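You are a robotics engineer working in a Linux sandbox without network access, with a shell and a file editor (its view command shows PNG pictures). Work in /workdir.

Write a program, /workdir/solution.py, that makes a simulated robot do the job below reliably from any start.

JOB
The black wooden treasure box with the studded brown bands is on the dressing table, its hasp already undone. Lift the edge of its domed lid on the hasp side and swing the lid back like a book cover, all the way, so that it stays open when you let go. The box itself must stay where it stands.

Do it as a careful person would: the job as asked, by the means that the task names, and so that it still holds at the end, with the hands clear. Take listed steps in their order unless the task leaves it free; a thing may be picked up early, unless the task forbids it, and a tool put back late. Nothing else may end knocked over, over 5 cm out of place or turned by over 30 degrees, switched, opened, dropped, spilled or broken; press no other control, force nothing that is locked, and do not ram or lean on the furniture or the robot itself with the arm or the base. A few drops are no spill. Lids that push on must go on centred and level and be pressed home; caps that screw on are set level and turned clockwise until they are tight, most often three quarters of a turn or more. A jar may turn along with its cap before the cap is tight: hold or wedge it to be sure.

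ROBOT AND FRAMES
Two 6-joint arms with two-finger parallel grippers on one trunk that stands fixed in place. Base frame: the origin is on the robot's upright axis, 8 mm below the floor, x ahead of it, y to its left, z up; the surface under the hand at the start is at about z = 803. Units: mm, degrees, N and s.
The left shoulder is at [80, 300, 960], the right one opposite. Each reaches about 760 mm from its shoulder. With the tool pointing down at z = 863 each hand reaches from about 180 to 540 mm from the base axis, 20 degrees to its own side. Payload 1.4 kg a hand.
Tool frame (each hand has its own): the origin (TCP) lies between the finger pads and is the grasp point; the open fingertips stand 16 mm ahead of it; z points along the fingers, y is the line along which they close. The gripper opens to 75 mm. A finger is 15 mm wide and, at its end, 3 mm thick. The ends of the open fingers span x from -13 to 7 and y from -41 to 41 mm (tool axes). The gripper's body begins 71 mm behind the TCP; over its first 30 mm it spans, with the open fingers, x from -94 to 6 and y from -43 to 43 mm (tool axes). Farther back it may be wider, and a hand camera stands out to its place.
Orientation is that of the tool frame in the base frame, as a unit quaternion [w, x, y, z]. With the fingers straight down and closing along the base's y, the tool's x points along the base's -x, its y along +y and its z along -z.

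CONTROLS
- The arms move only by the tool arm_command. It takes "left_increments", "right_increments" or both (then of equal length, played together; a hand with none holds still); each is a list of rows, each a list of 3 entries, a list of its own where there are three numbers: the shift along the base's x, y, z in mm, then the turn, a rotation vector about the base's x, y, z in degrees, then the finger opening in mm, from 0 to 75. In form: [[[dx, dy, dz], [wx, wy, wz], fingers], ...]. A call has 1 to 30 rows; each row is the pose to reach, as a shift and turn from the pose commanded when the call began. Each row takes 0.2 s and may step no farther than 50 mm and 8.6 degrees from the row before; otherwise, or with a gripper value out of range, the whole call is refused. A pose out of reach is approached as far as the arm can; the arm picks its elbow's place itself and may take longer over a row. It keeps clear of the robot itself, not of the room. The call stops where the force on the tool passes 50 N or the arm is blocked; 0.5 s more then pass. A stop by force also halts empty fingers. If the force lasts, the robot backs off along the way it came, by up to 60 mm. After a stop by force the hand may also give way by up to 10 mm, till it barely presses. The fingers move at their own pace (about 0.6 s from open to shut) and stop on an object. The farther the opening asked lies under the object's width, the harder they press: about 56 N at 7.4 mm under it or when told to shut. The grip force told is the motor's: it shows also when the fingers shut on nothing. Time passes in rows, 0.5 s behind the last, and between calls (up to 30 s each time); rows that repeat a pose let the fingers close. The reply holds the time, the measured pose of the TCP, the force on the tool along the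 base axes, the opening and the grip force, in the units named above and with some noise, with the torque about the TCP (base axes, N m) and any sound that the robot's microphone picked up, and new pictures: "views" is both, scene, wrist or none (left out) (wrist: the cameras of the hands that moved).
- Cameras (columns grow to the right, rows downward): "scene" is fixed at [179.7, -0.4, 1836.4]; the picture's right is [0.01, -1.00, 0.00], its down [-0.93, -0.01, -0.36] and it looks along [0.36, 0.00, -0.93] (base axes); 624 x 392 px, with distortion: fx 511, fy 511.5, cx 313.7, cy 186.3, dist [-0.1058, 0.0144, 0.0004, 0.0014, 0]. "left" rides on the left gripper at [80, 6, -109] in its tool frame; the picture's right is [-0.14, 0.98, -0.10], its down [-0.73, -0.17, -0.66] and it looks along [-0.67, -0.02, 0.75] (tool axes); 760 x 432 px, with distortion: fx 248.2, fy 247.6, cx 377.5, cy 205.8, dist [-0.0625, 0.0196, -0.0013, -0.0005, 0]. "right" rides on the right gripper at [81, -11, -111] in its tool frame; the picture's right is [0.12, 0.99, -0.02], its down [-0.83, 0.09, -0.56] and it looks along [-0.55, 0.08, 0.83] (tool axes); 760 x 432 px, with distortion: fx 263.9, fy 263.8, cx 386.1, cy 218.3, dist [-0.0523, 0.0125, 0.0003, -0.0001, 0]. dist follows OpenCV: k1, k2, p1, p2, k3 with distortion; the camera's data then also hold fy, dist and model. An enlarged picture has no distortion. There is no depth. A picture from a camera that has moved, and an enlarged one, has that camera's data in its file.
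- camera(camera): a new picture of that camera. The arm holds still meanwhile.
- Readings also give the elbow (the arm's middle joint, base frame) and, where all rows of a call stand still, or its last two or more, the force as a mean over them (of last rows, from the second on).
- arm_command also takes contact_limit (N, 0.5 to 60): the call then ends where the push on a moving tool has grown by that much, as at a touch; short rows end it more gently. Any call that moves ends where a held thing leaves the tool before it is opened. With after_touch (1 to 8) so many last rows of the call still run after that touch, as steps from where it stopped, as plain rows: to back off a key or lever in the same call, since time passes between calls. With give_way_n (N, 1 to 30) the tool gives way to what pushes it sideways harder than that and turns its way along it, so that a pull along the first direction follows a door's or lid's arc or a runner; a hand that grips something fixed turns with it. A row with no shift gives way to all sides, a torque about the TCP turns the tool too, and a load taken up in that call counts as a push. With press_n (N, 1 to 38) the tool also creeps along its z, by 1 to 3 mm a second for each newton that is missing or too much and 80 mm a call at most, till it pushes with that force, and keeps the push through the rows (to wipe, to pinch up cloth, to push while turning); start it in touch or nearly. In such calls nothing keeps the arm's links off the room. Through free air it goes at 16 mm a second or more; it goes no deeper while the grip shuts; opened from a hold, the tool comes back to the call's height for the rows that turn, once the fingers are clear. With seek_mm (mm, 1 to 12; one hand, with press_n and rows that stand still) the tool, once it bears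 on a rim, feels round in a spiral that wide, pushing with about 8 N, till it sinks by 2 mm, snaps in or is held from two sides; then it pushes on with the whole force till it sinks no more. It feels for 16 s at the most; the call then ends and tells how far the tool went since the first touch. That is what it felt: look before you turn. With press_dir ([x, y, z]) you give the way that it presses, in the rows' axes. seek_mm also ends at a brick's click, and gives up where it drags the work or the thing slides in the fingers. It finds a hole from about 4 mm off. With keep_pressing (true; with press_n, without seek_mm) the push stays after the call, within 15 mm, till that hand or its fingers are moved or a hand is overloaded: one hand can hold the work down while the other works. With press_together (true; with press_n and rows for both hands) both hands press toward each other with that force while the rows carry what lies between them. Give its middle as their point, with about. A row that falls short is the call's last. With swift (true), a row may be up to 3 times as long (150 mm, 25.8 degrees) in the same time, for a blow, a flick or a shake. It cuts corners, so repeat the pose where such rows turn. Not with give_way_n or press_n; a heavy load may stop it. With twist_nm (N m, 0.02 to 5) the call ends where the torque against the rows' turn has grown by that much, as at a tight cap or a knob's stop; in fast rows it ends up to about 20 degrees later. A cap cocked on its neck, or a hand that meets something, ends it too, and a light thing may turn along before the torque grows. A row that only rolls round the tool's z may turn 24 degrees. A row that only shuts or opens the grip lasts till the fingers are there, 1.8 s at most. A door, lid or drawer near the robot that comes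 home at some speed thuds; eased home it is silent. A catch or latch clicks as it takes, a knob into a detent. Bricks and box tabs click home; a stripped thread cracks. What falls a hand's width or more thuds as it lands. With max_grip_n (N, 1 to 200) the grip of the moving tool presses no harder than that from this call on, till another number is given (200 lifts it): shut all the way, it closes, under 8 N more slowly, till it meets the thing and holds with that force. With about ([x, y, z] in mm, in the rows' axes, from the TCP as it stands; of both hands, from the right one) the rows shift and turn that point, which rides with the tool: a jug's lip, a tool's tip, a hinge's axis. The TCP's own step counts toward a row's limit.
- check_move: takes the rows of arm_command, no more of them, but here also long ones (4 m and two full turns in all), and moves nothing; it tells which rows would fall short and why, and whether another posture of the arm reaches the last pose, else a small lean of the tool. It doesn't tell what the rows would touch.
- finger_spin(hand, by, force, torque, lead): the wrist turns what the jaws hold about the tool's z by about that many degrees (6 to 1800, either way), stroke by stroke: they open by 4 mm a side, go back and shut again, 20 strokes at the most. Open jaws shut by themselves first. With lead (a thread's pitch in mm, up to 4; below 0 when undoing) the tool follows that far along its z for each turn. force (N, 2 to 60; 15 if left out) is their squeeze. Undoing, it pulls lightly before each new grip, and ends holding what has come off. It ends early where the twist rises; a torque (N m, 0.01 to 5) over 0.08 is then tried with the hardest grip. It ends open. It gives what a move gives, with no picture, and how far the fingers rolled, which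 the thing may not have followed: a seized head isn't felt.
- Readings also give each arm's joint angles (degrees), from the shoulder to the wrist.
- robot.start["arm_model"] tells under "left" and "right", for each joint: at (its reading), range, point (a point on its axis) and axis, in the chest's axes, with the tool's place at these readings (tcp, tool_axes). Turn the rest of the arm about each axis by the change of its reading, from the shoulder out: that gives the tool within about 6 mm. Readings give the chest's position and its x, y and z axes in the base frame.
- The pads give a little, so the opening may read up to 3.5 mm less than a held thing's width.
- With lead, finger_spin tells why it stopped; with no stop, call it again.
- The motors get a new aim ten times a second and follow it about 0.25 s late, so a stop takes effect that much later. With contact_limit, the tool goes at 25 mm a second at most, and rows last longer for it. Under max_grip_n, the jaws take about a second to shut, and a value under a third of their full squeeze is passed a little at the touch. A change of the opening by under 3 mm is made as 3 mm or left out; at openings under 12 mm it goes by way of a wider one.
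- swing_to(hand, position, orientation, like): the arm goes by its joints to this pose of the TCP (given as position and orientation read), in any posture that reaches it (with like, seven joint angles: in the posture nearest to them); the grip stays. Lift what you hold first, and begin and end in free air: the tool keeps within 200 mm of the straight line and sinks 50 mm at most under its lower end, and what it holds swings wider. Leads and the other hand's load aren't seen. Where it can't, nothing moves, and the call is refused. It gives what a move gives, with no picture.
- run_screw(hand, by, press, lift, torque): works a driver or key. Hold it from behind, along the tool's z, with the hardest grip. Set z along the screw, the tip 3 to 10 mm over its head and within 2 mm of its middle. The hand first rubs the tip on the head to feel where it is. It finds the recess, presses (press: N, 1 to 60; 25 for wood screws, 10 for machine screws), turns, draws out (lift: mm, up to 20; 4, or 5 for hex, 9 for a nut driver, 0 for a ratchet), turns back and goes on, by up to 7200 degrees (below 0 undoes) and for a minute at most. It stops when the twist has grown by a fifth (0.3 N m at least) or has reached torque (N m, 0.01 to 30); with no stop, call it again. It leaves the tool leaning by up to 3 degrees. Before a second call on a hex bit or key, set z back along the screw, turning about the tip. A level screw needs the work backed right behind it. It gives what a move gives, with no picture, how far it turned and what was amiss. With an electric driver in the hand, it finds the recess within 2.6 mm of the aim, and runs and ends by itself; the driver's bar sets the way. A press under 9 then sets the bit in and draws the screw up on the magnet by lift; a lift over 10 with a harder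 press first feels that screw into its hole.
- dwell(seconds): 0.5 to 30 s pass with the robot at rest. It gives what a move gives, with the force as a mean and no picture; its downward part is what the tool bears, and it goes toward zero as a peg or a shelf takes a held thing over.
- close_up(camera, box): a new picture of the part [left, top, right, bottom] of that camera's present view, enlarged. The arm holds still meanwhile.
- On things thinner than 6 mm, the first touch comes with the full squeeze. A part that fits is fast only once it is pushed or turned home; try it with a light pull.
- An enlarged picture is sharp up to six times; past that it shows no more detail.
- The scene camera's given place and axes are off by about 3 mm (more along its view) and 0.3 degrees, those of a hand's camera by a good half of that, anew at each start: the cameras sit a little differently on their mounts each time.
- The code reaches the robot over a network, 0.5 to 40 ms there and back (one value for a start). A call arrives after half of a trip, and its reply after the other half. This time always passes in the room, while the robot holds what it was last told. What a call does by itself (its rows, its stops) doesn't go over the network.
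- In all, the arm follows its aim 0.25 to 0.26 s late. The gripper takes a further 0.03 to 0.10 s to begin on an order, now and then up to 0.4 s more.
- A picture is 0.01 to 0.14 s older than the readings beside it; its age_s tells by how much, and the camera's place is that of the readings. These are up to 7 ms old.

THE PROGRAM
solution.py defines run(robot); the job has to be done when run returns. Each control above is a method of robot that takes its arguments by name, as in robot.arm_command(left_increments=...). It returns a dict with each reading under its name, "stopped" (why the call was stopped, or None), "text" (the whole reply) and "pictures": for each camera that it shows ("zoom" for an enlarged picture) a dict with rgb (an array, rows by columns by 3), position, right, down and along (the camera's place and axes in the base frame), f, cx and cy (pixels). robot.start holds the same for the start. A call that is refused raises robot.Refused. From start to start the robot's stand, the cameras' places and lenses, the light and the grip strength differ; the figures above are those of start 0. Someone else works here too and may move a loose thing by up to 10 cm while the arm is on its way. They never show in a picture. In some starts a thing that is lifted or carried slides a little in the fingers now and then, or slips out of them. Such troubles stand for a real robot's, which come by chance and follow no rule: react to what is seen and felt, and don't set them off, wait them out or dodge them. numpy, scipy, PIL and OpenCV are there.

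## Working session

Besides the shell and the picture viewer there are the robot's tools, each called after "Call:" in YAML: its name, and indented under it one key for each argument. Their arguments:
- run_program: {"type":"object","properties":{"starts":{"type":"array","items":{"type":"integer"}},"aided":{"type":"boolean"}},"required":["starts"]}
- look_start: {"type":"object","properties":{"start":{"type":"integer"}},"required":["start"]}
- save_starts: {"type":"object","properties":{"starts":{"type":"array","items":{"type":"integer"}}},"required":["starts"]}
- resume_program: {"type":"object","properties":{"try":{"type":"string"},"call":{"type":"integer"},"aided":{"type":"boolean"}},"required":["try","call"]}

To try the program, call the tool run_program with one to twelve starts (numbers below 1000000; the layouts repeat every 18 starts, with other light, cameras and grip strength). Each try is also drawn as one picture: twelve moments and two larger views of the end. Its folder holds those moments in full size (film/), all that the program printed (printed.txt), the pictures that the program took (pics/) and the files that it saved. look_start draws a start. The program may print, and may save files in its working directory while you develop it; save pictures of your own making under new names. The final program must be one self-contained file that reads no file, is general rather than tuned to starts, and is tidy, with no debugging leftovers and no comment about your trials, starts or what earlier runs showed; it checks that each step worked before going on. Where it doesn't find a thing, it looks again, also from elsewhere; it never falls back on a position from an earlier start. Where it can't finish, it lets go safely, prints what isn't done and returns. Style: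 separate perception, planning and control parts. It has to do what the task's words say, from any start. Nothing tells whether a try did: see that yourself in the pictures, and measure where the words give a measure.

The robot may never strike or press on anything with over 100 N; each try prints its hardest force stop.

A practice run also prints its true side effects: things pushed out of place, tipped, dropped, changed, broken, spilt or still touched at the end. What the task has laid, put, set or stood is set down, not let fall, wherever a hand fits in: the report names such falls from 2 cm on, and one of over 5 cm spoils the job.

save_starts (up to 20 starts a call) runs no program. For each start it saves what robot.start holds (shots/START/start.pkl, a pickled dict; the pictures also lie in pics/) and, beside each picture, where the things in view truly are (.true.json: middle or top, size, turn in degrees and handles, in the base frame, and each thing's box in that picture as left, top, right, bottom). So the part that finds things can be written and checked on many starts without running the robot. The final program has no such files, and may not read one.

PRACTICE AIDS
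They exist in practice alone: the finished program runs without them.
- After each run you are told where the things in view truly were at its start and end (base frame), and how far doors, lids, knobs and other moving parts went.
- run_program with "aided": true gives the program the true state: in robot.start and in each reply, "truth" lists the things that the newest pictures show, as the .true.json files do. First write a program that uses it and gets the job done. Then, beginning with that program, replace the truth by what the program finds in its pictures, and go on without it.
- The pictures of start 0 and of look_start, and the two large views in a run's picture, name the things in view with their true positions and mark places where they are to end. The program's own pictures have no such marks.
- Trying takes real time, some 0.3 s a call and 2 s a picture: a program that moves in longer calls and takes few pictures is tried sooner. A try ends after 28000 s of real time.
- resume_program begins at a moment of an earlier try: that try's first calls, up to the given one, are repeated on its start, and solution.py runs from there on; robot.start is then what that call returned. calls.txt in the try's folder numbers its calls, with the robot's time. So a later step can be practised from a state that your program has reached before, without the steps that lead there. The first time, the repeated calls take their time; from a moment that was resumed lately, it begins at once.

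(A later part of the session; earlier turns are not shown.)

```bash
cd /workdir && wc part_perception.py part_rest.py && cat part_perception.py
```

```text
  485  2745 21624 part_perception.py
  447  1928 18743 part_rest.py
  932  4673 40367 total
"""Open the lid of the treasure box on the dressing table.

The box is found by fitting a model of its shape to the scene camera's and the
working hand's pictures. The shut fingers, laid flat like a spatula, go under
the lid's front edge where the hasp stands out, and carry it round the hinge.
Lengths are in mm and angles in degrees, in the base frame unless told otherwise.
"""
from copy import copy
from dataclasses import dataclass
from itertools import product

import cv2
import numpy as np
from scipy.optimize import least_squares
from scipy.spatial.transform import Rotation

UP = np.array([0.0, 0.0, 1.0])
LEVEL = 1.0 - UP
OUTWARD = {"left": 1.0, "right": -1.0}
FINGERTIP = np.array([-2.0, 0.0, 15.0])  # end of the shut fingers, tool frame


def unit(vectors):
    return vectors / np.maximum(np.linalg.norm(vectors, axis=-1, keepdims=True), 1e-9)


def turn(rotation_vector):
    """Rotation matrix (or a stack of them) for a rotation vector."""
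    return Rotation.from_rotvec(rotation_vector, degrees=True).as_matrix()


@dataclass
class Pose:
    """A tool frame: the TCP, and the tool's axes as columns."""
    position: np.ndarray
    axes: np.ndarray

    def place(self, points):
        return self.position + np.asarray(points, float) @ self.axes.T

    def moved(self, shift):
        return Pose(self.position + shift, self.axes)

    def way_to(self, other):
        """The shift and the rotation vector that lead to another pose."""
        spin = Rotation.from_matrix(other.axes @ self.axes.T).as_rotvec(degrees=True)
        return other.position - self.position, spin

    @property
    def tip(self):
        return self.place(FINGERTIP)


# ----------------------------------------------------------------------------
# Shapes
# ----------------------------------------------------------------------------
# The figures hold for scale 1. Box frame: origin in the middle of the front
# seam between body and lid, x toward the hinge, y along it, z up.

HALF_WIDTH, DEPTH, BODY_HEIGHT = 99.5, 113.0, 86.3
LID_SKIRT, LID_HEIGHT = 29.3, 46.3
BAND_INNER, BAND_OUTER = 61.8, 97.0
BAND_FOOT, BAND_UNDER_SEAM, BAND_OVER_SEAM = -82.5, -7.6, 5.2
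HINGE = np.array([115.0, 0.0, 0.0])
HASP_ROOT = np.array([-3.0, 0.0, 9.0])  # both on the raised hasp's underside
HASP_END = np.array([-43.0, 0.0, 16.0])
LID_OPEN = 100.0

# Frame of the mousse can: origin in the middle of its foot, z up.
CAN_RADIUS, GREEN_FOOT, CAN_SHOULDER = 22.7, 69.5, 162.0
CAP_RADIUS, CAP_FOOT, CAP_TOP = 16.7, 187.0, 232.5

# An edge is known by the cue that rises across it.
LIGHT, WARMTH, GREEN, YELLOW = range(4)
EDGE_SPACING = 6.0


def swung(points, angle):
    """Where points of the lid are in the box frame when it stands at this angle."""
    return HINGE + (np.asarray(points, float) - HINGE) @ turn([0.0, angle, 0.0]).T


def lid_profile():
    """The lid's section (x, z) from its front edge over the dome to the hinge."""
    across = np.linspace(-1.0, 1.0, 11)
    dome = np.c_[DEPTH * (1 + across) / 2, LID_HEIGHT - (LID_HEIGHT - LID_SKIRT) * across ** 2]
    return np.vstack([[0.0, 0.0], dome, [DEPTH, 0.0]])


def extrude(profile, ys=(-HALF_WIDTH, HALF_WIDTH)):
    return np.array([[x, y, z] for y in ys for x, z in profile], float)


BODY_CORNERS = extrude([(0, 0), (DEPTH, 0), (DEPTH, -BODY_HEIGHT), (0, -BODY_HEIGHT)])
LID_CORNERS = extrude(lid_profile())
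LID_REACH = swung(LID_CORNERS, LID_OPEN)[:, 0].max()


def band_borders():
    """Borders of the brown bands: (start, end, way into the band, face normal, on the lid)."""
    front = np.array([-1.0, 0.0, 0.0])
    profile = np.vstack([[0.0, BAND_OVER_SEAM], lid_profile()[1:-1]])
    for side in (-1.0, 1.0):
        inner, outer, sideways = side * BAND_INNER, side * BAND_OUTER, np.array([0.0, side, 0.0])
        yield [0, inner, BAND_FOOT], [0, inner, BAND_UNDER_SEAM], sideways, front, False
        yield [0, inner, BAND_UNDER_SEAM], [0, outer, BAND_UNDER_SEAM], -UP, front, False
        yield [0, inner, BAND_OVER_SEAM], [0, outer, BAND_OVER_SEAM], UP, front, True
        line = extrude(profile, [inner])
        for start, end in zip(line, line[1:]):
            yield start, end, sideways, unit(np.cross(end - start, [0.0, 1.0, 0.0])), True


def outline(corners, eye):
    """The outline of a convex solid: (start, end, outward normal of the plane of sight)."""
    sight = unit(corners.mean(axis=0) - eye)
    first = unit(np.cross(sight, [0.3, 0.9, 0.3]))
    rays = corners - eye
    flat = rays @ np.c_[first, np.cross(sight, first)] / np.maximum(rays @ sight, 1.0)[:, None]
    ring = corners[cv2.convexHull(np.float32(flat), returnPoints=False).ravel()]
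    following = np.roll(ring, -1, axis=0)
    normals = unit(np.cross(ring - eye, following - eye))
    return list(zip(ring, following, -normals * np.sign(normals @ sight)[:, None]))


def way_across(start, end, eye, roughly):
    """The normal of the plane of sight through an edge, on the side of `roughly`."""
    normal = unit(np.cross(start - eye, end - eye))
    return normal * np.sign(normal @ roughly)


def points_along(start, end):
    count = int(round(np.linalg.norm(end - start) / EDGE_SPACING))
    return start + np.outer((np.arange(count) + 0.5) / max(count, 1), end - start)


class Edges:
    """Points on the edges that a thing shows to an eye, in the thing's frame.

    Each row holds a point, the way across its edge, its cue, and whether it rides on the lid.
    """

    def __init__(self, rows, lid):
        self.points, self.across, self.cue, self.on_lid = map(np.array, zip(*rows))
        self.lid = lid

    def at(self, lid):
        """The same points with the lid at a slightly different angle."""
        return np.where(self.on_lid[:, None], swung(self.points, lid - self.lid), self.points)


@dataclass
class Thing:
    """Where something stands, and its size."""
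    origin: np.ndarray
    yaw: float
    scale: float

    @classmethod
    def from_vector(cls, values):
        return cls(np.array(values[:3]), values[3], values[4])

    @property
    def vector(self):
        return np.r_[self.origin, self.yaw, self.scale]

    @property
    def axes(self):
        return turn(self.yaw * UP)

    def place(self, points):
        return self.origin + self.scale * np.asarray(points, float) @ self.axes.T

    def local(self, points):
        return (points - self.origin) @ self.axes / self.scale


class Box(Thing):
    @staticmethod
    def edges(eye, lid):
        """The dark outlines of body and lid, and the borders of the bands."""
        body, cover = outline(BODY_CORNERS, eye), outline(swung(LID_CORNERS, lid), eye)
        rows = []
        for own, other, on_lid in ((body, cover, False), (cover, body, True)):
            cone = np.array([across for _, _, across in other])
            for start, end, across in own:
                points = points_along(start, end)
                covered = ((points + 3 * across - eye) @ cone.T < 0).all(axis=1)
                rows += [(point, across, LIGHT, on_lid) for point in points[~covered]]
        for start, end, inward, normal, on_lid in band_borders():
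            swing = lid if on_lid else 0.0
            start, end = swung([start, end], swing)
            inward, normal = np.array([inward, normal]) @ turn([0.0, swing, 0.0]).T
            across = way_across(start, end, eye, inward)
            rows += [(point, across, WARMTH, on_lid) for point in points_along(start, end)
                     if unit(eye - point) @ normal > 0.25]
        return Edges(rows, lid)


class Can(Thing):
    @staticmethod
    def edges(eye, lid):
        """The borders of the green part and of the tan cap."""
        front = unit(eye * LEVEL)
        sideways = np.cross(UP, front)
        half_ring = turn(np.outer(np.linspace(-70.0, 70.0, 10), UP)) @ front
        rim = half_ring if eye[2] < CAP_TOP else -half_ring
        lines = [(CAN_RADIUS * half_ring + GREEN_FOOT * UP, -UP, WARMTH),
                 (CAP_RADIUS * half_ring + CAP_FOOT * UP, UP, WARMTH),
                 ((CAP_RADIUS - 1.5) * rim + CAP_TOP * UP, -UP, YELLOW)]
        for out in (sideways, -sideways):
            lines += [(CAN_RADIUS * out + np.outer([GREEN_FOOT + 40, CAN_SHOULDER], UP), -out, GREEN),
                      (CAP_RADIUS * out + np.outer([CAP_FOOT, CAP_TOP - 4], UP), -out, YELLOW)]
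        return Edges([(point, way_across(start, end, eye, rising), cue, False)
                      for line, rising, cue in lines for start, end in zip(line, line[1:])
                      for point in points_along(start, end)], lid)


# ----------------------------------------------------------------------------
# Perception
# ----------------------------------------------------------------------------

SCENE_DOUBT = np.array([4.0, 4.0, 5.0, 0.4, 0.4, 0.4])  # spread of a camera's shift and turn
HAND_DOUBT = np.array([7.0, 7.0, 7.0, 3.5, 3.5, 3.5])
DRIFT_DOUBT = np.array([3.0, 3.0, 3.0, 1.0, 1.0, 1.0])  # of its change over a short move
FULL_STEPS = np.float32([0.5, 0.1, 0.07, 0.1])  # of the cues, across a clear edge
ENOUGH_SUPPORT, ENOUGH_LID_SUPPORT, ENOUGH_CAN_SUPPORT = 0.6, 0.45, 0.5


class View:
    """One picture, with what is estimated for it alone.

    `error` is the shift and turn (about `pivot`) from the camera's told place to
    its true one, and `lid` is the lid's angle when the picture was taken.
    """

    def __init__(self, picture, tool=None, opening=0.0):
        self.position = np.array(picture["position"], float)
        self.axes = np.array([picture["right"], picture["down"], picture["along"]], float).T
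        self.focal = np.array([picture["f"], picture.get("fy", picture["f"])], float)
        self.centre = np.array([picture["cx"], picture["cy"]], float)
        self.distortion = np.array(picture.get("dist", np.zeros(5)), float)
        self.pivot = self.position if tool is None else tool.tip
        self.doubt = SCENE_DOUBT if tool is None else HAND_DOUBT
        self.expected_error = np.zeros(6)
        self.error = np.zeros(6)
        self.lid, self.lid_doubt = 0.0, 0.0

        rgb = np.asarray(picture["rgb"], np.float32)
        light = np.log(cv2.GaussianBlur(rgb.mean(axis=2), (0, 0), 0.8) + 10)
        red, green, blue = cv2.split(cv2.GaussianBlur(rgb, (0, 0), 1.3))
        hues = [(a - b) / (a + b + 10) for a, b in ((red, blue), (green, red), (green, blue))]
        self.cues = np.dstack([light] + hues) / FULL_STEPS
        self.size = light.shape[::-1]
        if tool is not None:
            self._hide_gripper(tool, opening)

    def _hide_gripper(self, tool, opening):
        """Leave out the pixels behind the camera's own gripper."""
        blade = ((9, 4, 19), (-13, 4, 19), (2, 27, -45), (-90, 30, -70))
        fingers = [[[x, side * (opening / 2 + y), z] for x, thickness, z in blade for y in (0, thickness)]
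                   for side in (-1, 1)]
        body = [[x, y, z] for x in (-4, -94) for y in (-54, 54) for z in (-54, -100)]
        for part in fingers + [body]:
            pixels = self.pixels((tool.place(part) - self.position) @ self.axes)
            cv2.fillConvexPoly(self.cues, cv2.convexHull(np.int32(pixels)), [np.nan] * 4)

    def held(self):
        """A copy in which fitting changes neither the error nor the lid."""
        view = copy(self)
        view.expected_error, view.doubt, view.lid_doubt = self.error, np.zeros(6), 0.0
        return view

    def pixels(self, points):
        """Pixels of points that are given in the camera's own frame."""
        depth = np.maximum(points[..., 2], 1.0)
        x, y = (np.clip(points[..., i] / depth, -2.5, 2.5) for i in (0, 1))
        k1, k2, p1, p2, k3 = self.distortion
        r2 = np.minimum(x * x + y * y, 4.0)
        gain = 1 + r2 * (k1 + r2 * (k2 + r2 * k3))
        bent = np.stack([x * gain + 2 * p1 * x * y + p2 * (r2 + 2 * x * x),
                         y * gain + p1 * (r2 + 2 * y * y) + 2 * p2 * x * y], axis=-1)
        return bent * self.focal + self.centre

    def mapping(self, box, error=None):
        """(matrix, offset) with which box points @ matrix + offset are in the camera's frame."""
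        error = self.error if error is None else error
        tilt = turn(error[3:])
        eye = self.pivot + error[:3] + tilt @ (self.position - self.pivot)
        axes = tilt @ self.axes
        return box.scale * box.axes.T @ axes, (box.origin - eye) @ axes

    def edges(self, thing):
        matrix, offset = self.mapping(thing)
        return thing.edges(-offset @ np.linalg.inv(matrix), self.lid)

    def sample(self, edges, points):
        """The cue of each edge at camera-frame points (..., edge, 3); NaN where hidden."""
        pixels = np.float32(self.pixels(points))
        cues = cv2.remap(self.cues, pixels, None, cv2.INTER_LINEAR, borderValue=[np.nan] * 4)
        return cues[:, np.arange(len(edges.cue)), edges.cue]


def likeness(view, edges, matrices, offsets, gap):
    """How well each of many placings (see View.mapping) shows the outline and the bands."""
    def cue(shift):
        points = edges.points + shift * edges.across
        return view.sample(edges, points @ matrices + offsets[:, None])

    step = np.clip(cue(gap) - cue(-gap), -1.0, 1.0)
    return np.nan_to_num(step, nan=0.3).mean(axis=1)


def match_edges(view, box, reach):
    """Seek each edge point's counterpart in the picture, up to `reach` across the edge.

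    Returns the edges, how far across each counterpart lies, and its strength (NaN if hidden).
    """
    edges = view.edges(box)
    matrix, offset = view.mapping(box)
    pixel_size = (edges.points @ matrix + offset)[:, 2] / view.focal[0]
    gap = np.maximum(1.8 * pixel_size, max(1.2, reach / 5))
    shifts = np.linspace(-reach, reach, 41)[:, None]

    def cue(side):
        points = edges.points + (shifts + side * gap)[..., None] * edges.across
        return view.sample(edges, points @ matrix + offset)

    step = cue(1) - cue(-1)
    is_peak = (step[1:-1] > step[:-2]) & (step[1:-1] >= step[2:])
    peaks = np.where(np.pad(is_peak, ((1, 1), (0, 0))), np.clip(step, 0.0, 1.0), 0.0)
    best = (np.sqrt(peaks) * (1 - 0.4 * (shifts / reach) ** 2)).argmax(axis=0)
    strength = peaks[best, np.arange(len(best))]
    strength[np.isnan(step).any(axis=0)] = np.nan
    return edges, shifts[best, 0], strength


def support(view, box, lid_only=False):
    """The share of the box's edge points in view that the picture bears out."""
    edges, across, strength = match_edges(view, box, 4.0)
    seen = ~np.isnan(strength) & (edges.on_lid | (not lid_only))
    found = (strength[seen] > 0.35) & (np.abs(across[seen]) < 1.7)
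    return found.sum() / max(seen.sum(), 30)


def refine(box, views, expected, doubt, reaches=(8.0, 5.0, 3.0, 3.0)):
    """Fit the box, and each view's error and lid angle, to the edges in the pictures.

    `expected` and `doubt` tell what is known of the box beforehand; no doubt holds it fixed.
    """
    mean = np.concatenate([expected.vector] + [np.r_[v.expected_error, v.lid] for v in views])
    spread = np.concatenate([doubt] + [np.r_[v.doubt, v.lid_doubt] for v in views])
    state = np.concatenate([box.vector] + [np.r_[v.error, v.lid] for v in views])
    free = spread > 0

    def unpack(deviations):
        values = mean.copy()
        values[free] += deviations * spread[free]
        return box.from_vector(values), values[5:].reshape(-1, 7)

    def sight_planes(view, reach):
        """For each matched edge point, the normal of the plane of sight that it must lie in."""
        edges, across, strength = match_edges(view, box, reach)
        matrix, offset = view.mapping(box)
        rays = unit((edges.points + across[:, None] * edges.across) @ matrix + offset)
        normals = edges.across @ matrix
        normals = unit(normals - rays * (normals * rays).sum(axis=1, keepdims=True))
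        return edges, normals, np.where(strength > 0.25, strength, 0.0)

    def residuals(deviations, planes, tolerance):
        trial, rest = unpack(deviations)
        parts = [deviations]
        for view, own, (edges, normals, weight) in zip(views, rest, planes):
            matrix, offset = view.mapping(trial, own[:6])
            miss = ((edges.at(own[6]) @ matrix + offset) * normals).sum(axis=1) / trial.scale
            parts.append(weight * miss / np.hypot(1.0, miss / tolerance))
        return np.concatenate(parts)

    solution = (state - mean)[free] / spread[free]
    for reach in reaches:
        matched = [sight_planes(view, reach) for view in views]
        solution = least_squares(residuals, solution, args=(matched, 0.6 * reach), max_nfev=8).x
        box, others = unpack(solution)
        for view, values in zip(views, others):
            view.error, view.lid = values[:6], values[6]
    return box


ANYWHERE = np.array([300.0, 300.0, 70.0, 30.0, 0.08])  # doubts in the order of Box.vector
NEARBY = np.array([8.0, 8.0, 0.0, 3.0, 0.0])
ON_TABLE = np.array([300.0, 300.0, 0.0, 0.0, 0.04])
FIXED = np.zeros(5)
USUAL_BOX = Box(np.array([500.0, 0.0, 845.0]), 0.0, 1.0)


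def distinct_best(scores, places, apart, count):
    """Indices of the best scores whose places lie apart from each other."""
    scores, chosen = scores.copy(), []
    while len(chosen) < count and np.isfinite(scores).any():
        chosen.append(int(scores.argmax()))
        scores[np.linalg.norm(places - places[chosen[-1]], axis=1) < apart] = -np.inf
    return chosen


def search_table(view):
    """Seek the box all over the work area in a scene picture; its height stays rough."""
    places = np.array([[x, y, USUAL_BOX.origin[2]]
                       for x in range(300, 740, 10) for y in range(-380, 390, 10)], float)
    shapes = [(yaw, scale) for yaw in range(-32, 33, 8) for scale in (0.8, 0.9, 1.0, 1.1, 1.2)]
    edges = view.edges(USUAL_BOX)
    offsets = (places - view.position) @ view.axes
    scores = np.array([likeness(view, edges, view.mapping(Box(places[0], *shape))[0], offsets, 9.0)
                       for shape in shapes])
    fits = []
    for i in distinct_best(scores.max(axis=0), places, 15.0, 5):
        view.error = np.zeros(6)
        box = Box(places[i], *shapes[scores[:, i].argmax()])
        box = refine(box, [view], USUAL_BOX, ANYWHERE, (14.0, 9.0, 6.0, 4.0))
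        fits.append((support(view, box), box, view.error))
    _, box, view.error = max(fits, key=lambda fit: fit[0])
    return box


def search_behind(view, box):
    """Seek the mousse can on the table behind the box. Returns None if it isn't there."""
    view = view.held()
    places = box.place([[x, y, -BODY_HEIGHT] for x in range(130, 260, 4) for y in range(-150, 151, 4)])
    usual = Can(places.mean(axis=0), box.yaw, box.scale)
    matrix, offset = view.mapping(usual)
    scores = likeness(view, view.edges(usual), matrix, usual.local(places) @ matrix + offset, 5.0)
    cans = [refine(Can(places[i], box.yaw, box.scale), [view], usual, ON_TABLE)
            for i in distinct_best(scores, places, 10.0, 3)]
    can = max(cans, key=lambda can: support(view, can))
    return can if support(view, can) >= ENOUGH_CAN_SUPPORT else None


def along_sight(box, eye, rise):
    """The box that looks the same from this eye but stands higher by `rise`."""
    ratio = 1 + rise / (box.origin[2] - eye[2])
    return type(box)(eye + ratio * (box.origin - eye), box.yaw, ratio * box.scale)


def align_hand_view(view, box, eye=None, height_doubt=0.0):
    """Find the box in a hand's picture by a shrinking random search over the camera's error.

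    With `height_doubt` the box may also slide along its line of sight from `eye`.
    Sets the view's error and returns the box.
    """
    random = np.random.default_rng(0)
    eye = view.position + 1000 * UP if eye is None else eye
    spread = np.r_[view.doubt, height_doubt]

    def placing(deviations):
        values = deviations * spread
        return along_sight(box, eye, values[6]), view.expected_error + values[:6]

    best = np.zeros((1, 7))
    for count, width, gap in ((5000, 1.2, 12.0), (1500, 0.45, 8.0), (1500, 0.25, 5.0), (1000, 0.12, 3.5)):
        found, view.error = placing(best[0])
        trials = best[random.integers(len(best), size=count)] + width * random.normal(size=(count, 7))
        trials = np.vstack([best, trials])
        matrices, offsets = map(np.array, zip(*(view.mapping(*placing(t)) for t in trials)))
        scores = likeness(view, view.edges(found), matrices, offsets, gap)
        best = trials[np.argsort(0.003 * (trials ** 2).sum(axis=1) - scores)[:25]]
    found, view.error = placing(best[0])
    return found


def measure_lid(view, box, guesses, box_doubt=FIXED):
    """Fit the lid from each guessed angle. Returns the best angle, or None if none is borne out."""
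    fits = []
    for guess, coarse in product(guesses, ((20.0, 14.0), ())):
        view.error, view.lid, view.lid_doubt = view.expected_error, guess, 6.0
        fitted = refine(box, [view], box, box_doubt, coarse + (9.0, 5.0, 3.0, 3.0))
        fits.append((support(view, fitted, lid_only=True), support(view, fitted), view.error, view.lid))
    share, _, view.error, view.lid = max(fits, key=lambda fit: fit[0] + fit[1])
    return view.lid if share >= ENOUGH_LID_SUPPORT else None


def frame_round(view, box):
    """The part of a picture that holds the box, the open lid and what stands right behind it."""
    matrix, offset = view.mapping(box)
    corners = np.vstack([BODY_CORNERS, LID_CORNERS, extrude([(LID_REACH + 50.0, 150.0)])])
    pixels = view.pixels(corners @ matrix + offset)
    low, high = np.clip([pixels.min(axis=0) - 15, pixels.max(axis=0) + 15], 0, view.size)
    return [int(value) for value in (*low, *high)]
```

```bash
cd /workdir && cat part_rest.py; cat part_dev.py
```

```text
# ----------------------------------------------------------------------------
# Planning
# ----------------------------------------------------------------------------

PITCHES = (14.0, 20.0, 26.0, 32.0)  # of the fingers below level; the flattest pushes the box least
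TOE_IN = 6.0
BEARING = (HASP_ROOT + HASP_END) / 2  # where the fingertip carries the lid
UNDER = BEARING - 28 * UP
AHEAD = UNDER - [40.0, 0.0, 0.0]
SWING_STEP = 4.0
LID_AJAR, LID_BALANCE, LID_LEANING = 20.0, 76.0, 84.0  # past its balance the lid can't fall shut
FOLLOW_THROUGH = 2.0

SHOULDER = np.array([80.0, 300.0, 960.0])
CAN_PITCHES = (28.0, 24.0, 21.0, 18.0)  # any flatter, the hand's camera would touch the shut lid
CAP_GRIP, CAN_LIFT, CAN_STEP = 215.0, 9.0, 4.0
LEAST_ROOM, AMPLE_ROOM = -3.0, 8.0  # between the open lid and the can; a graze does no harm
MOST_CAN_SHIFT = 31.0


def tool_axes(pitch, yaw=0.0, roll=0.0):
    """The fingers point `pitch` below level toward `yaw`; with no roll they close sideways."""
    down = np.diag([-1.0, 1.0, -1.0])
    return turn(yaw * UP) @ turn([0.0, pitch - 90.0, 0.0]) @ down @ turn([0.0, 0.0, roll])


def rest_pose(side, spread=320.0):
    """High and to the side, out of the scene camera's view of the table."""
    return Pose(np.array([300.0, OUTWARD[side] * spread, 1000.0]), tool_axes(80.0))


def swing_angles(start, end):
    """Lid angles in small steps from `start` (left out) to `end`."""
    count = max(1, int(np.ceil(abs(end - start) / SWING_STEP)))
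    return np.linspace(start, end, count + 1)[1:]


@dataclass
class Plan:
    """One hand's poses for a box, as its readings should tell them.

    `tip_error` is how far the fingertip truly lies from where it is read.
    """
    box: Box
    side: str
    pitch: float
    tip_error: np.ndarray

    def tip_at(self, point):
        """The flat fingers, camera to the outside, with their tip at a point of the box frame."""
        outward = OUTWARD[self.side]
        axes = tool_axes(self.pitch, self.box.yaw - outward * TOE_IN, outward * 90.0)
        return Pose(self.box.place(point) - self.tip_error - axes @ FINGERTIP, axes)

    def far_look(self):
        """Higher than the box, where the hand's camera sees all of it beside the fingers."""
        place = self.box.place([-85.0, OUTWARD[self.side] * 165.0, 85.0])
        return Pose(place, tool_axes(65.0, self.box.yaw))

    def near_look(self):
        return self.tip_at([HASP_END[0] - 37.0, OUTWARD[self.side] * 15.0, 15.0])

    def carry(self, lid):
        return self.tip_at(swung(BEARING, lid))

    def leave(self, lid):
        """Upward first, so that the fingers can't drag the lid's edge, then toward the robot."""
        tip = swung(BEARING, lid)
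        return [self.tip_at(tip + [-15.0, 0.0, 22.0]), self.tip_at([-60.0, 0.0, tip[2] + 22.0])]

    def route(self):
        """What has to be in reach, with room below for aiming against the joints' friction."""
        approach = [self.far_look(), self.near_look(), self.tip_at(AHEAD - 20 * UP), self.tip_at(UNDER)]
        swing = [self.carry(lid) for lid in np.linspace(0.0, LID_OPEN, 5)]
        return approach + swing + self.leave(LID_OPEN)


def room_for_lid(box, can):
    """The gap between the open lid and the can; below zero the lid would push it."""
    x, y, _ = box.local(can.origin)
    return box.scale * max(x - LID_REACH, abs(y) - HALF_WIDTH) - can.scale * CAN_RADIUS


@dataclass
class CanPlan:
    """One hand's poses for taking the can by its cap and setting it back by `shift`.

    `error` is the shift and turn from the hand's readings to where it truly is.
    """
    can: Can
    shift: np.ndarray
    side: str
    pitch: float
    error: np.ndarray

    def hold(self, offset=0.0):
        """The hand in line with the arm, its jaws level round the cap, moved by `offset`."""
        cap = self.can.place(CAP_GRIP * UP)
        ahead = unit((cap - SHOULDER * [1.0, OUTWARD[self.side], 1.0]) * LEVEL)
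        levelling = turn(-(self.error[3:] @ ahead) * ahead)
        axes = levelling @ tool_axes(self.pitch, np.degrees(np.arctan2(ahead[1], ahead[0])))
        return Pose(cap + offset - self.error[:3], axes)

    def short_of(self, offset=0.0):
        return self.hold(offset - 65.0 * self.hold().axes[:, 2])

    def carry(self, grip):
        """From the pose of the grip on, in short steps that keep the can close above the table."""
        shares = np.linspace(0.0, 1.0, int(np.linalg.norm(self.shift) / CAN_STEP) + 2)
        return [grip.moved(CAN_LIFT * UP + share * self.shift) for share in shares]

    def route(self):
        return [self.short_of(), self.hold()] + self.carry(self.hold())


# ----------------------------------------------------------------------------
# Control
# ----------------------------------------------------------------------------

ATTEMPTS = 4
LID_TOLERANCE = 4.0
FINGERS_OPEN, CAP_SQUEEZE = 75.0, 20.0


class Trouble(Exception):
    """A step did not work."""


class Arm:
    """Moves one hand by steps from where its readings say that it is.

    `pose` and `opening` are the readings; `aim` and `fingers` are what is commanded.
    """
    ROW_LENGTH, ROW_TURN, MOST_ROWS = 25.0, 6.0, 30

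    def __init__(self, robot, side):
        self.robot, self.side, self.fingers = robot, side, 0.0
        self._read(robot.start)
        self.aim = self.pose

    def _read(self, reply):
        w, x, y, z = reply[f"{self.side}_orientation"]
        self.pose = Pose(np.array(reply[f"{self.side}_position"], float),
                         Rotation.from_quat([x, y, z, w]).as_matrix())
        self.opening = reply[f"{self.side}_opening"]

    def _command(self, rows, **options):
        reply = self.robot.arm_command(**{f"{self.side}_increments": rows}, **options)
        self._read(reply)
        if reply["stopped"]:
            raise Trouble(f"the {self.side} arm was stopped: {reply['stopped']}")

    def _row(self, shift, spin):
        return [shift.tolist(), spin.tolist(), self.fingers]

    def reaches(self, poses):
        rows = [self._row(*self.pose.way_to(pose)) for pose in poses]
        return "fall short" not in self.robot.check_move(**{f"{self.side}_increments": rows})["text"]

    def move_by(self, shift, spin, row_length):
        self.aim = Pose(self.aim.position + shift, turn(spin) @ self.aim.axes)
        rows = max(np.linalg.norm(shift) / row_length, np.linalg.norm(spin) / self.ROW_TURN, 1.0)
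        calls = int(np.ceil(rows / self.MOST_ROWS))
        shares = np.linspace(0.0, 1.0 / calls, int(np.ceil(rows / calls)) + 1)[1:]
        for _ in range(calls):
            self._command([self._row(share * shift, share * spin) for share in shares])

    def move(self, target, row_length=ROW_LENGTH):
        self.move_by(*self.pose.way_to(target), row_length)

    def settle(self, target, tolerance=2.5, row_length=ROW_LENGTH, slack=5.0):
        """Move, then aim again by what the soft joints have left over."""
        for _ in range(5):
            self.move(target, row_length)
            miss = np.linalg.norm(target.tip - self.pose.tip)
            if miss <= tolerance:
                return
        if miss > tolerance + slack:
            raise Trouble(f"the {self.side} hand stays {miss:.0f} mm from its aim")

    def work_fingers(self, opening):
        """Open or shut the fingers slowly, with the hand at rest."""
        self.fingers = opening
        steps = np.linspace(self.opening, opening, 13)[1:].tolist() + [opening] * 4
        self._command([[[0, 0, 0], [0, 0, 0], step] for step in steps], max_grip_n=CAP_SQUEEZE)

    def wait(self, seconds):
        self._read(self.robot.dwell(seconds=seconds))

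    def look(self):
        self.wait(0.5)
        return View(self.robot.camera(camera=self.side)["pictures"][self.side], self.pose, self.opening)


class Job:
    """The steps of opening the lid; each checks its result and raises Trouble if it failed."""

    def __init__(self, robot):
        self.robot = robot
        self.arms = {side: Arm(robot, side) for side in OUTWARD}
        self.plan = None
        self.views = []
        self.hand_error = np.zeros(6)
        self.can_home = None
        self.way_out = []  # poses by which the working hand gets clear from where it is now

    @property
    def arm(self):
        return self.arms[self.plan.side]

    def attempt(self, other_hand):
        lid = self.lid_from_above() if self.plan else None
        seen_open = False
        if lid is None or lid < LID_AJAR:
            self.survey(other_hand)
            self.make_room(other_hand)
            self.reach_under()
            self.lift_edge()
            seen_open = self.swing_back()
            self.withdraw()
        elif lid < LID_OPEN - LID_TOLERANCE:
            self.push_home(lid)
        self.confirm_open(seen_open)

    def survey(self, other_hand):
        """Find the box, choose the hand, and measure the box with that hand's camera too."""
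        box, overview = self.find_box()
        self.views, self.hand_error = [overview], np.zeros(6)
        sides = sorted(OUTWARD, key=lambda side: OUTWARD[side] * box.origin[1], reverse=not other_hand)
        self.choose_plan(box, sides)
        self.measure_from(self.plan.far_look(), height_doubt=30.0)
        self.choose_plan(self.plan.box, [self.plan.side])

    def scene_view(self):
        return View(self.robot.camera(camera="scene")["pictures"]["scene"])

    def scene_close_up(self, view, box):
        return View(self.robot.close_up(camera="scene", box=frame_round(view, box))["pictures"]["zoom"])

    def sightings(self):
        """The likeliest box in one view after another: the scene camera's, then the hands'."""
        for spread in (320.0, 400.0):
            for side, arm in self.arms.items():
                arm.move(rest_pose(side, spread))
            whole = self.scene_view()
            box = search_table(whole)
            if support(whole, box) >= ENOUGH_SUPPORT / 2:
                view = self.scene_close_up(whole, box)
                view.error = whole.error
                yield refine(box, [view], USUAL_BOX, ANYWHERE), view
        for side, arm in self.arms.items():
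            arm.move(rest_pose(side, 220.0))
            view = arm.look()
            arm.move(rest_pose(side))
            yield search_table(view), view

    def find_box(self):
        for box, view in self.sightings():
            if support(view, box) >= ENOUGH_SUPPORT:
                return box, view
        raise Trouble("no camera shows the shut box")

    def choose_plan(self, box, sides):
        for side in sides:
            for pitch in PITCHES:
                plan = Plan(box, side, pitch, self.hand_error[:3])
                if self.arms[side].reaches(plan.route()):
                    self.plan = plan
                    return
        raise Trouble("the lid's path is out of reach")

    def measure_from(self, pose, height_doubt=0.0):
        """Look with the hand, and fit the box and the hand's error to all pictures so far."""
        self.arm.settle(pose, tolerance=8.0)
        view = self.arm.look()
        box = align_hand_view(view, self.plan.box, self.views[0].position, height_doubt)
        self.views.append(view)
        box = refine(box, self.views, USUAL_BOX, ANYWHERE)
        if support(view, box) < ENOUGH_SUPPORT or (np.abs(view.error) > 3.5 * HAND_DOUBT).any():
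            raise Trouble("the hand's camera doesn't show the box where it was")
        self.plan.box = box
        self.adopt_error(view)

    def adopt_error(self, view):
        self.hand_error, self.plan.tip_error = view.error, view.error[:3]

    def watch_lid(self, guesses):
        """The lid's angle (None if unclear) as the working hand's camera shows it, and the view."""
        view = self.arm.look()
        view.expected_error, view.doubt = self.hand_error, DRIFT_DOUBT
        return measure_lid(view, self.plan.box, guesses), view

    def make_room(self, other_hand):
        """If the lid would knock against the tall can behind the box, set the can back a little."""
        for _ in range(3):
            box = self.plan.box
            can = search_behind(self.views[0], box)
            if can is None or room_for_lid(box, can) >= LEAST_ROOM:
                return
            self.can_home = self.can_home or can
            allowed = MOST_CAN_SHIFT - np.linalg.norm(can.origin - self.can_home.origin)
            length = min(AMPLE_ROOM - room_for_lid(box, can), allowed)
            if length < 5.0:
                return
            self.set_back(self.choose_can_plan(can, length * box.axes[:, 0]))
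            self.withdraw()
            self.survey(other_hand)

    def choose_can_plan(self, can, shift):
        for pitch in CAN_PITCHES:
            plan = CanPlan(can, shift, self.plan.side, pitch, self.hand_error)
            if self.arm.reaches(plan.route()):
                return plan
        raise Trouble("the can that stands in the lid's way is out of reach")

    def sight_can(self, plan, doubt):
        """Correct the plan by where the hand's camera shows the can."""
        view = self.arm.look()
        view.expected_error, view.doubt = plan.error, doubt
        align_hand_view(view, plan.can)
        refine(plan.can, [view], plan.can, FIXED)
        if support(view, plan.can) < ENOUGH_CAN_SUPPORT:
            raise Trouble("the hand's camera doesn't show the can where it was")
        plan.error = view.error

    def reach_round_cap(self, plan):
        self.arm.fingers = FINGERS_OPEN
        self.way_out = [self.plan.far_look()]
        self.arm.settle(plan.short_of(15.0 * UP), tolerance=8.0)
        self.sight_can(plan, HAND_DOUBT)
        self.arm.settle(plan.short_of())
        self.way_out.insert(0, plan.short_of())
        for _ in range(3):
            self.arm.settle(plan.hold(), tolerance=2.0, row_length=8.0)
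            self.sight_can(plan, DRIFT_DOUBT)
            miss = (plan.hold().position - self.arm.pose.position) @ self.arm.pose.axes
            if (np.abs(miss) < [6.0, 3.0, 6.0]).all():
                return
        raise Trouble("the can's cap is not seen between the fingers")

    def set_back(self, plan):
        """Carry the can; then aim as for an empty hand, so that the table takes over its weight."""
        self.reach_round_cap(plan)
        way, unladen = plan.carry(self.arm.pose), self.arm.aim.moved(plan.shift)
        try:
            self.arm.work_fingers(0.0)
            for pose in way:
                if abs(self.arm.opening - 2 * CAP_RADIUS * plan.can.scale) > 8.0:
                    raise Trouble("the fingers don't hold the can's cap")
                self.arm.settle(pose, tolerance=4.0, row_length=4.0, slack=10.0)
            self.arm.move_by(*self.arm.aim.way_to(unladen), row_length=3.0)
        finally:
            self.arm.work_fingers(FINGERS_OPEN)
            self.way_out[0] = plan.short_of((self.arm.pose.position - plan.hold().position) * LEVEL)

    def reach_under(self):
        """Bring the fingertip under the hasp without touching anything."""
        self.way_out = [self.plan.far_look()]
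        self.measure_from(self.plan.near_look())
        self.arm.settle(self.plan.tip_at(AHEAD))
        self.way_out = [self.plan.tip_at(AHEAD), self.plan.near_look(), self.plan.far_look()]
        for _ in range(3):
            self.arm.settle(self.plan.tip_at(UNDER), tolerance=2.0, row_length=8.0)
            _, view = self.watch_lid([0.0])
            if support(view, self.plan.box) < ENOUGH_SUPPORT:
                break
            self.adopt_error(view)
            if np.linalg.norm(self.plan.tip_at(UNDER).tip - self.arm.pose.tip) < 7.0:
                return
        raise Trouble("the fingertip is not seen under the hasp")

    def carry(self, start, end):
        """Follow the lid's arc. Short of its balance, the way out sets the lid down again."""
        for lid in swing_angles(start, end):
            if lid < LID_BALANCE:
                self.way_out.insert(0, self.arm.pose)
            else:
                self.way_out = self.plan.leave(lid)
            self.arm.settle(self.plan.carry(lid), row_length=6.0)

    def lift_edge(self):
        self.carry(-3 * SWING_STEP, LID_AJAR)
        lid, _ = self.watch_lid([LID_AJAR, 0.0])
        if lid is not None and lid < LID_TOLERANCE:
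            self.way_out = self.plan.leave(LID_AJAR) + [self.plan.far_look()]
            raise Trouble("the lid did not come up")

    def swing_back(self):
        """Carry the lid past its balance, and on to its stop unless it has sunk there by itself."""
        self.carry(LID_AJAR, LID_LEANING)
        if self.lid_at_stop():
            return True
        self.carry(LID_LEANING, LID_OPEN + FOLLOW_THROUGH)
        return self.lid_at_stop()

    def lid_at_stop(self):
        self.arm.wait(1.0)
        lid, _ = self.watch_lid([LID_OPEN, LID_LEANING, 0.0])
        return lid is not None and lid > LID_OPEN - LID_TOLERANCE

    def withdraw(self):
        if self.plan is None:
            return
        while self.way_out:
            self.arm.settle(self.way_out.pop(0), tolerance=6.0, row_length=12.0)
        self.arm.fingers = 0.0
        self.arm.move(rest_pose(self.plan.side))

    def lid_from_above(self):
        view = self.scene_close_up(self.scene_view(), self.plan.box)
        return measure_lid(view, self.plan.box, [LID_OPEN, LID_LEANING, 0.0], NEARBY)

    def push_home(self, lid):
        """Return to a lid that leans back short of its stop."""
        start = lid - 2 * SWING_STEP
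        for pose in reversed(self.plan.leave(start)):
            self.arm.settle(pose, tolerance=6.0)
            self.way_out.insert(0, pose)
        self.carry(start, LID_OPEN + 2 * FOLLOW_THROUGH)
        self.withdraw()

    def confirm_open(self, seen_open):
        """With the hands clear, see that the lid has stayed at its stop."""
        lid = self.lid_from_above()
        if lid is None and not seen_open:
            raise Trouble("the lid can't be made out")
        if lid is not None and lid < (LID_LEANING if seen_open else LID_OPEN - LID_TOLERANCE):
            raise Trouble(f"the lid stands at {lid:.0f} degrees")


def run(robot):
    job = Job(robot)
    for attempt in range(ATTEMPTS):
        try:
            job.attempt(other_hand=attempt == 2)
            print("The lid is open all the way and the hands are clear.")
            return
        except (Trouble, robot.Refused) as trouble:
            print(f"Attempt {attempt + 1}: {trouble}.")
        try:
            job.withdraw()
        except (Trouble, robot.Refused) as trouble:
            print(f"The hand could not get clear: {trouble}.")
            break
    print("Not done: the lid of the treasure box is not seen open all the way.")


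# ---- development wrapper ----
import pickle as _pk
_run = run
_LOG = []
_MOVES = []
def _wrap():
    np.set_printoptions(suppress=True, precision=1, linewidth=200)
    g = globals()
    init = View.__init__
    def vinit(self, picture, tool=None, opening=0.0):
        init(self, picture, tool, opening); self.pic = picture; self.tool = tool; self.opening = opening
    View.__init__ = vinit
    def rec(tag, v, b, **kw):
        _LOG.append(dict(tag=tag, pic=v.pic, tool=v.tool and (v.tool.position, v.tool.axes), box=b.vector, error=v.error.copy(), exp=v.expected_error.copy(),
                         doubt=v.doubt, opening=v.opening, can=isinstance(b, Can), lid=v.lid, sup=support(v, b), lsup=support(v, b, True), **kw))
    ml = measure_lid
    def measure(view, box, guesses, *a):
        r = ml(view, box, guesses, *a); rec('lid', view, refine(box, [view], box, a[0]) if a else box, guesses=guesses, box0=box.vector, res=r); return r
    g['measure_lid'] = measure
    mf = Job.measure_from
    def measure_from(self, *a, **k):
        try: mf(self, *a, **k)
        finally: rec('hand', self.views[-1], self.plan.box, pitch=self.plan.pitch, side=self.plan.side)
    Job.measure_from = measure_from
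    sb = search_behind
    def behind(view, box):
        c = sb(view, box)
        if c: rec('behind', view, c, room=room_for_lid(box, c)); print('can', c.origin, 'room %.1f' % room_for_lid(box, c))
        else: print('no can')
        return c
    g['search_behind'] = behind
    sc = Job.sight_can
    lk = Arm.look
    def look(self):
        self.last_view = lk(self); return self.last_view
    Arm.look = look
    def sight_can(self, plan, doubt):
        try: sc(self, plan, doubt)
        finally: rec('cap', self.arm.last_view, plan.can, pitch=plan.pitch)
    Job.sight_can = sight_can
    cm = Arm._command
    def command(self, rows, **k):
        try: cm(self, rows, **k)
        finally: _MOVES.append((self.side, rows[-1], self.pose.position, self.pose.axes, self.opening, self.text))
    Arm._command = command
    wf = Arm.work_fingers
    def work(self, opening):
        if opening: self.robot.camera(camera=self.side)
        wf(self, opening); self.robot.camera(camera=self.side)
    Arm.work_fingers = work
    rd = Arm._read
    def read(self, reply):
        rd(self, reply); self.text = reply.get('text')
    Arm._read = read
    sg = Job.sightings
    def sightings(self):
        for b, v in sg(self):
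            rec('sight', v, b); yield b, v
    Job.sightings = sightings
def run(robot):
    _wrap()
    try: _run(robot)
    finally: _pk.dump(_LOG, open('dev.pkl', 'wb')); _pk.dump(_MOVES, open('moves.pkl', 'wb'))
```

```bash
cd /workdir && ls; ls tries 2>/dev/null | tail -20; cat rep.py; cat mv3.py
```

```text
ba.py
can1.py
can2.py
common.py
kin.py
lid1.py
lid2.py
mv.py
mv2.py
mv3.py
off.py
off2.py
old
part_dev.py
part_perception.py
part_rest.py
part_survey.py
part_truth.py
pics
reach.py
rep.py
runs
sheet.py
shots
show.py
solution.py
solution_v009.py
start0
sv.py
sv2.py
tr.py
from off import *
def views(run):
    for e in pickle.load(open(run+'/dev.pkl','rb')):
        v=View(e['pic'],e['tool'] and Pose(*e['tool']),e.get('opening',0));v.error=e['error'];v.expected_error=e['exp'];v.doubt=e['doubt'];v.lid=e['lid']
        yield e,v,(Can if e.get('can') else Box).from_vector(e['box'])
def picture(run,scale=0.7,cols=3):
    sheet([draw(e['pic'],v,b,'%s %.0f'%(e['tag'],v.lid)) for e,v,b in views(run)],'pics/s.png',cols,scale)
if __name__=='__main__':
  for run in sorted(sum([glob.glob(f'runs/{a}*') for a in sys.argv[1:]],[])):
    s=int(run.split('start')[1]);T=tbox(truth(s%18));L=pickle.load(open(run+'/dev.pkl','rb'));H=[e for e in L if e['tag']=='hand']
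    print(s,H[-1]['side'][0],int(H[-1]['pitch']),'box',(H[-1]['box']-T.vector)*[1,1,1,1,100],'sup',' '.join('%d'%(100*e['sup']) for e in L),'lid',' '.join('%.1f/%d'%(e['lid'],100*e['lsup']) for e in L if e['tag']=='lid'),'d',*[e['error'][:3].round().astype(int) for e in L if e['tool']])
from rep import *
for run in sorted(sum([glob.glob(f'runs/{a}*') for a in sys.argv[1:]],[])):
    M=pickle.load(open(run+'/moves.pkl','rb'));L=pickle.load(open(run+'/dev.pkl','rb'))
    e=[e for e in L if e['tag']=='lid' and e['guesses']==[0.]][-1];b=Box.from_vector(e['box'])
    i0=int(np.argmin([np.linalg.norm(m[2]-e['tool'][0]) for m in M]));out=[]
    for m in M[i0:]:
        l=b.local(Pose(m[2],m[3]).tip+e['error'][:3])-HINGE;r=np.hypot(l[0],l[2])-138.6;a=np.degrees(np.arctan2(l[2],-l[0]))-5.2
        if r>17 and a>60: break
        out.append('%.0f:%+.0f'%(a,r))
    print(run,*out)
```

```bash
cd /workdir && ls runs | tail -30; ls runs/014*; python3 mv3.py 013 014; cat runs/014*202/calls.txt | tail -5
```

```text
009_start115
009_start116
009_start118
009_start119
009_start120
009_start121
009_start123
010_start0
010_start13
010_start14
010_start16
010_start2
010_start4
010_start5
010_start6
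011_start114
012_start112
012_start128
012_start131
012_start140
013_start200
013_start201
013_start202
013_start203
013_start204
013_start209
013_start215
013_start218
014_start202
014_start209
runs/014_start202:
calls.txt
dev.pkl
film
film.png
moves.pkl
pics
printed.txt
solution.py
tr.pkl

runs/014_start209:
calls.txt
dev.pkl
film
film.png
moves.pkl
pics
printed.txt
solution.py
tr.pkl
runs/013_start200 -11:-1 -10:-0 -8:-1 -5:-0 -1:+0 -1:+1 -0:+1 4:-0 8:+0 12:-0 15:-0 20:-0 24:-0 28:-0 32:-0 36:+0 40:+0 44:+2 49:+3 49:+3 49:+3 48:-0 51:-2 52:-1 56:+1 60:+1 64:+1 68:-0 72:-0 76:-1 80:+1 84:+1 81:+14
runs/013_start201 -11:+2 -12:+1 -7:-1 -8:-1 -4:-1 -2:+1 -2:+1 0:+1 4:-0 7:+0 13:+0 16:-0 20:-1 24:+1 28:+0 32:-0 36:-0 40:-0 44:+0 48:+1 53:+4 54:+5 53:+3 52:+1 54:-3 55:-3 55:-3 57:+0 60:+3 60:+3 60:-1 64:-0 68:+1 72:-0 76:+1 80:+0 84:+0 80:+16
runs/013_start202 -12:+1 -11:+0 -7:-1 -4:+0 -1:+1 -1:+1 4:+0 7:+0 12:-1 16:-0 20:-0 24:+1 28:+0 32:-1 36:-0 40:+1 45:+2 45:+2 45:+2 44:+1 46:-2 49:+2 49:+2 49:+1 48:-0 50:+0 52:-1 56:+1 60:+1 64:+0 68:+0 72:+1 76:+0 80:-1 84:+1 81:+14
runs/013_start203 -12:+1 -7:-1 -4:-0 -2:+1 -1:+1 4:-0 9:-1 12:+1 16:+1 19:+0 20:-1 24:+0 27:-0 33:+0 36:+0 40:+1 44:-1 49:-0 52:+1 57:+2 56:+0 60:+1 66:+7 66:+7 64:+1 66:-3 68:-2 73:+2 76:+0 80:+0 84:+1 79:+10
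runs/013_start204 -12:+0 -7:-2 -5:+1 -1:+1 -1:+1 5:-0 8:-0 12:+1 15:+1 16:+1 19:-0 24:-0 28:+0 33:+1 36:-1 40:+0 44:+1 49:+1 52:-1 56:+1 61:+3 61:+3 61:+2 61:+2 64:+1 68:+1 72:-0 76:-0 80:+1 84:-0 80:+12
runs/013_start209 -11:+2 -11:-0 -7:-1 -6:+1 -5:+0 -1:+1 4:+1 8:+0 12:+0 16:-0 20:-0 23:+0 28:+1 33:-0 36:-1 40:-1 43:+0 49:+0 53:+3 53:+2 53:+2 53:+2 53:+2 54:-1 56:-0 60:+0 64:+1 68:+0 72:+0 76:-1 80:+2 84:+0 80:+13
runs/013_start215 -12:+4 -12:+2 -9:+0 -3:-1 -1:+1 -1:+0 4:-0 8:-0 12:+1 16:+1 19:+0 20:+0 24:-1 28:+0 33:+1 36:-0 40:-1 43:-0 48:+0 53:+2 57:+2 57:+2 60:+5 61:+3 60:+1 64:-1 69:+2 68:-1 72:+0 76:+1 80:-0 84:-1 80:+10
runs/013_start218 -12:-1 -11:-0 -8:-0 -4:+0 -1:+1 -1:+1 -1:+0 5:-1 8:+1 12:-0 15:-0 20:-0 23:-0 28:-0 32:-0 36:-0 40:+0 44:+1 49:+5 49:+5 49:+2 49:+2 49:+1 51:+1 56:+1 60:+0 63:-9 63:-6 64:-3 64:-1 68:+8 68:+5 68:+1 71:-3 72:-1 76:+1 80:-0 84:-1 80:+11
runs/014_start202 -12:+1 -11:-0 -8:-0 -5:+0 -1:-0 -1:+1 -1:-0 4:+1 8:+1 12:-0 15:-0 20:-0 24:-0 28:+1 32:-0 36:-1 40:+1 44:+1 48:-0 53:+3 53:+3 53:+3 53:+2 52:-2 54:-2 56:+0 61:+3 60:+0 63:-1 68:+2 69:+1 68:-3 68:-3 67:-3 72:+8 72:+0 76:-0 80:-0 84:+1 80:+14
runs/014_start209 -11:+3 -11:+2 -8:-1 -5:-1 -1:-0 3:+1 3:+1 8:-0 12:+0 17:+0 20:+0 24:-0 28:+0 33:-0 33:+0 32:-0 34:+0 36:-1 40:-0 45:+1 48:+0 52:+1 58:+5 57:+4 56:-1 59:-1 60:-1 65:+2 65:+2 64:+2 67:-2 68:-0 71:-1 76:+1 80:-1 84:-2 84:-0 80:+17
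135 122.3 s arm_command
136 122.4 s camera
137 126.5 s arm_command
138 126.5 s camera
139 126.6 s close_up
```

```bash
cd /workdir && cat part_truth.py; cat tr.py; python3 tr.py 014 2>&1 | head -60
```

```text
_run2 = run
def run(robot):
    st = Arm.settle
    def settle(self, target, *a, **k):
        st(self, target, *a, **k)
        if k.get('row_length') in (6.0, 12.0) and self.fingers == 0:
            t = robot.camera(camera=self.side)['truth']
            if isinstance(t, dict): t = t.get('things', t)
            T = {x['name']: x for x in t}
            if 'treasure box lid' in T: _TR.append(T['treasure box lid'])
    Arm.settle = settle
    try: _run2(robot)
    finally: _pk.dump(_TR, open('tr.pkl', 'wb'))
_TR = []
import json
def truth(s):
    d={}
    for c in ('scene','left','right'):
        for x in json.load(open(f'/workdir/shots/{s}/pics/000_{c}.true.json'))['things']:
            d.setdefault(x['name'],x)
    return d
```

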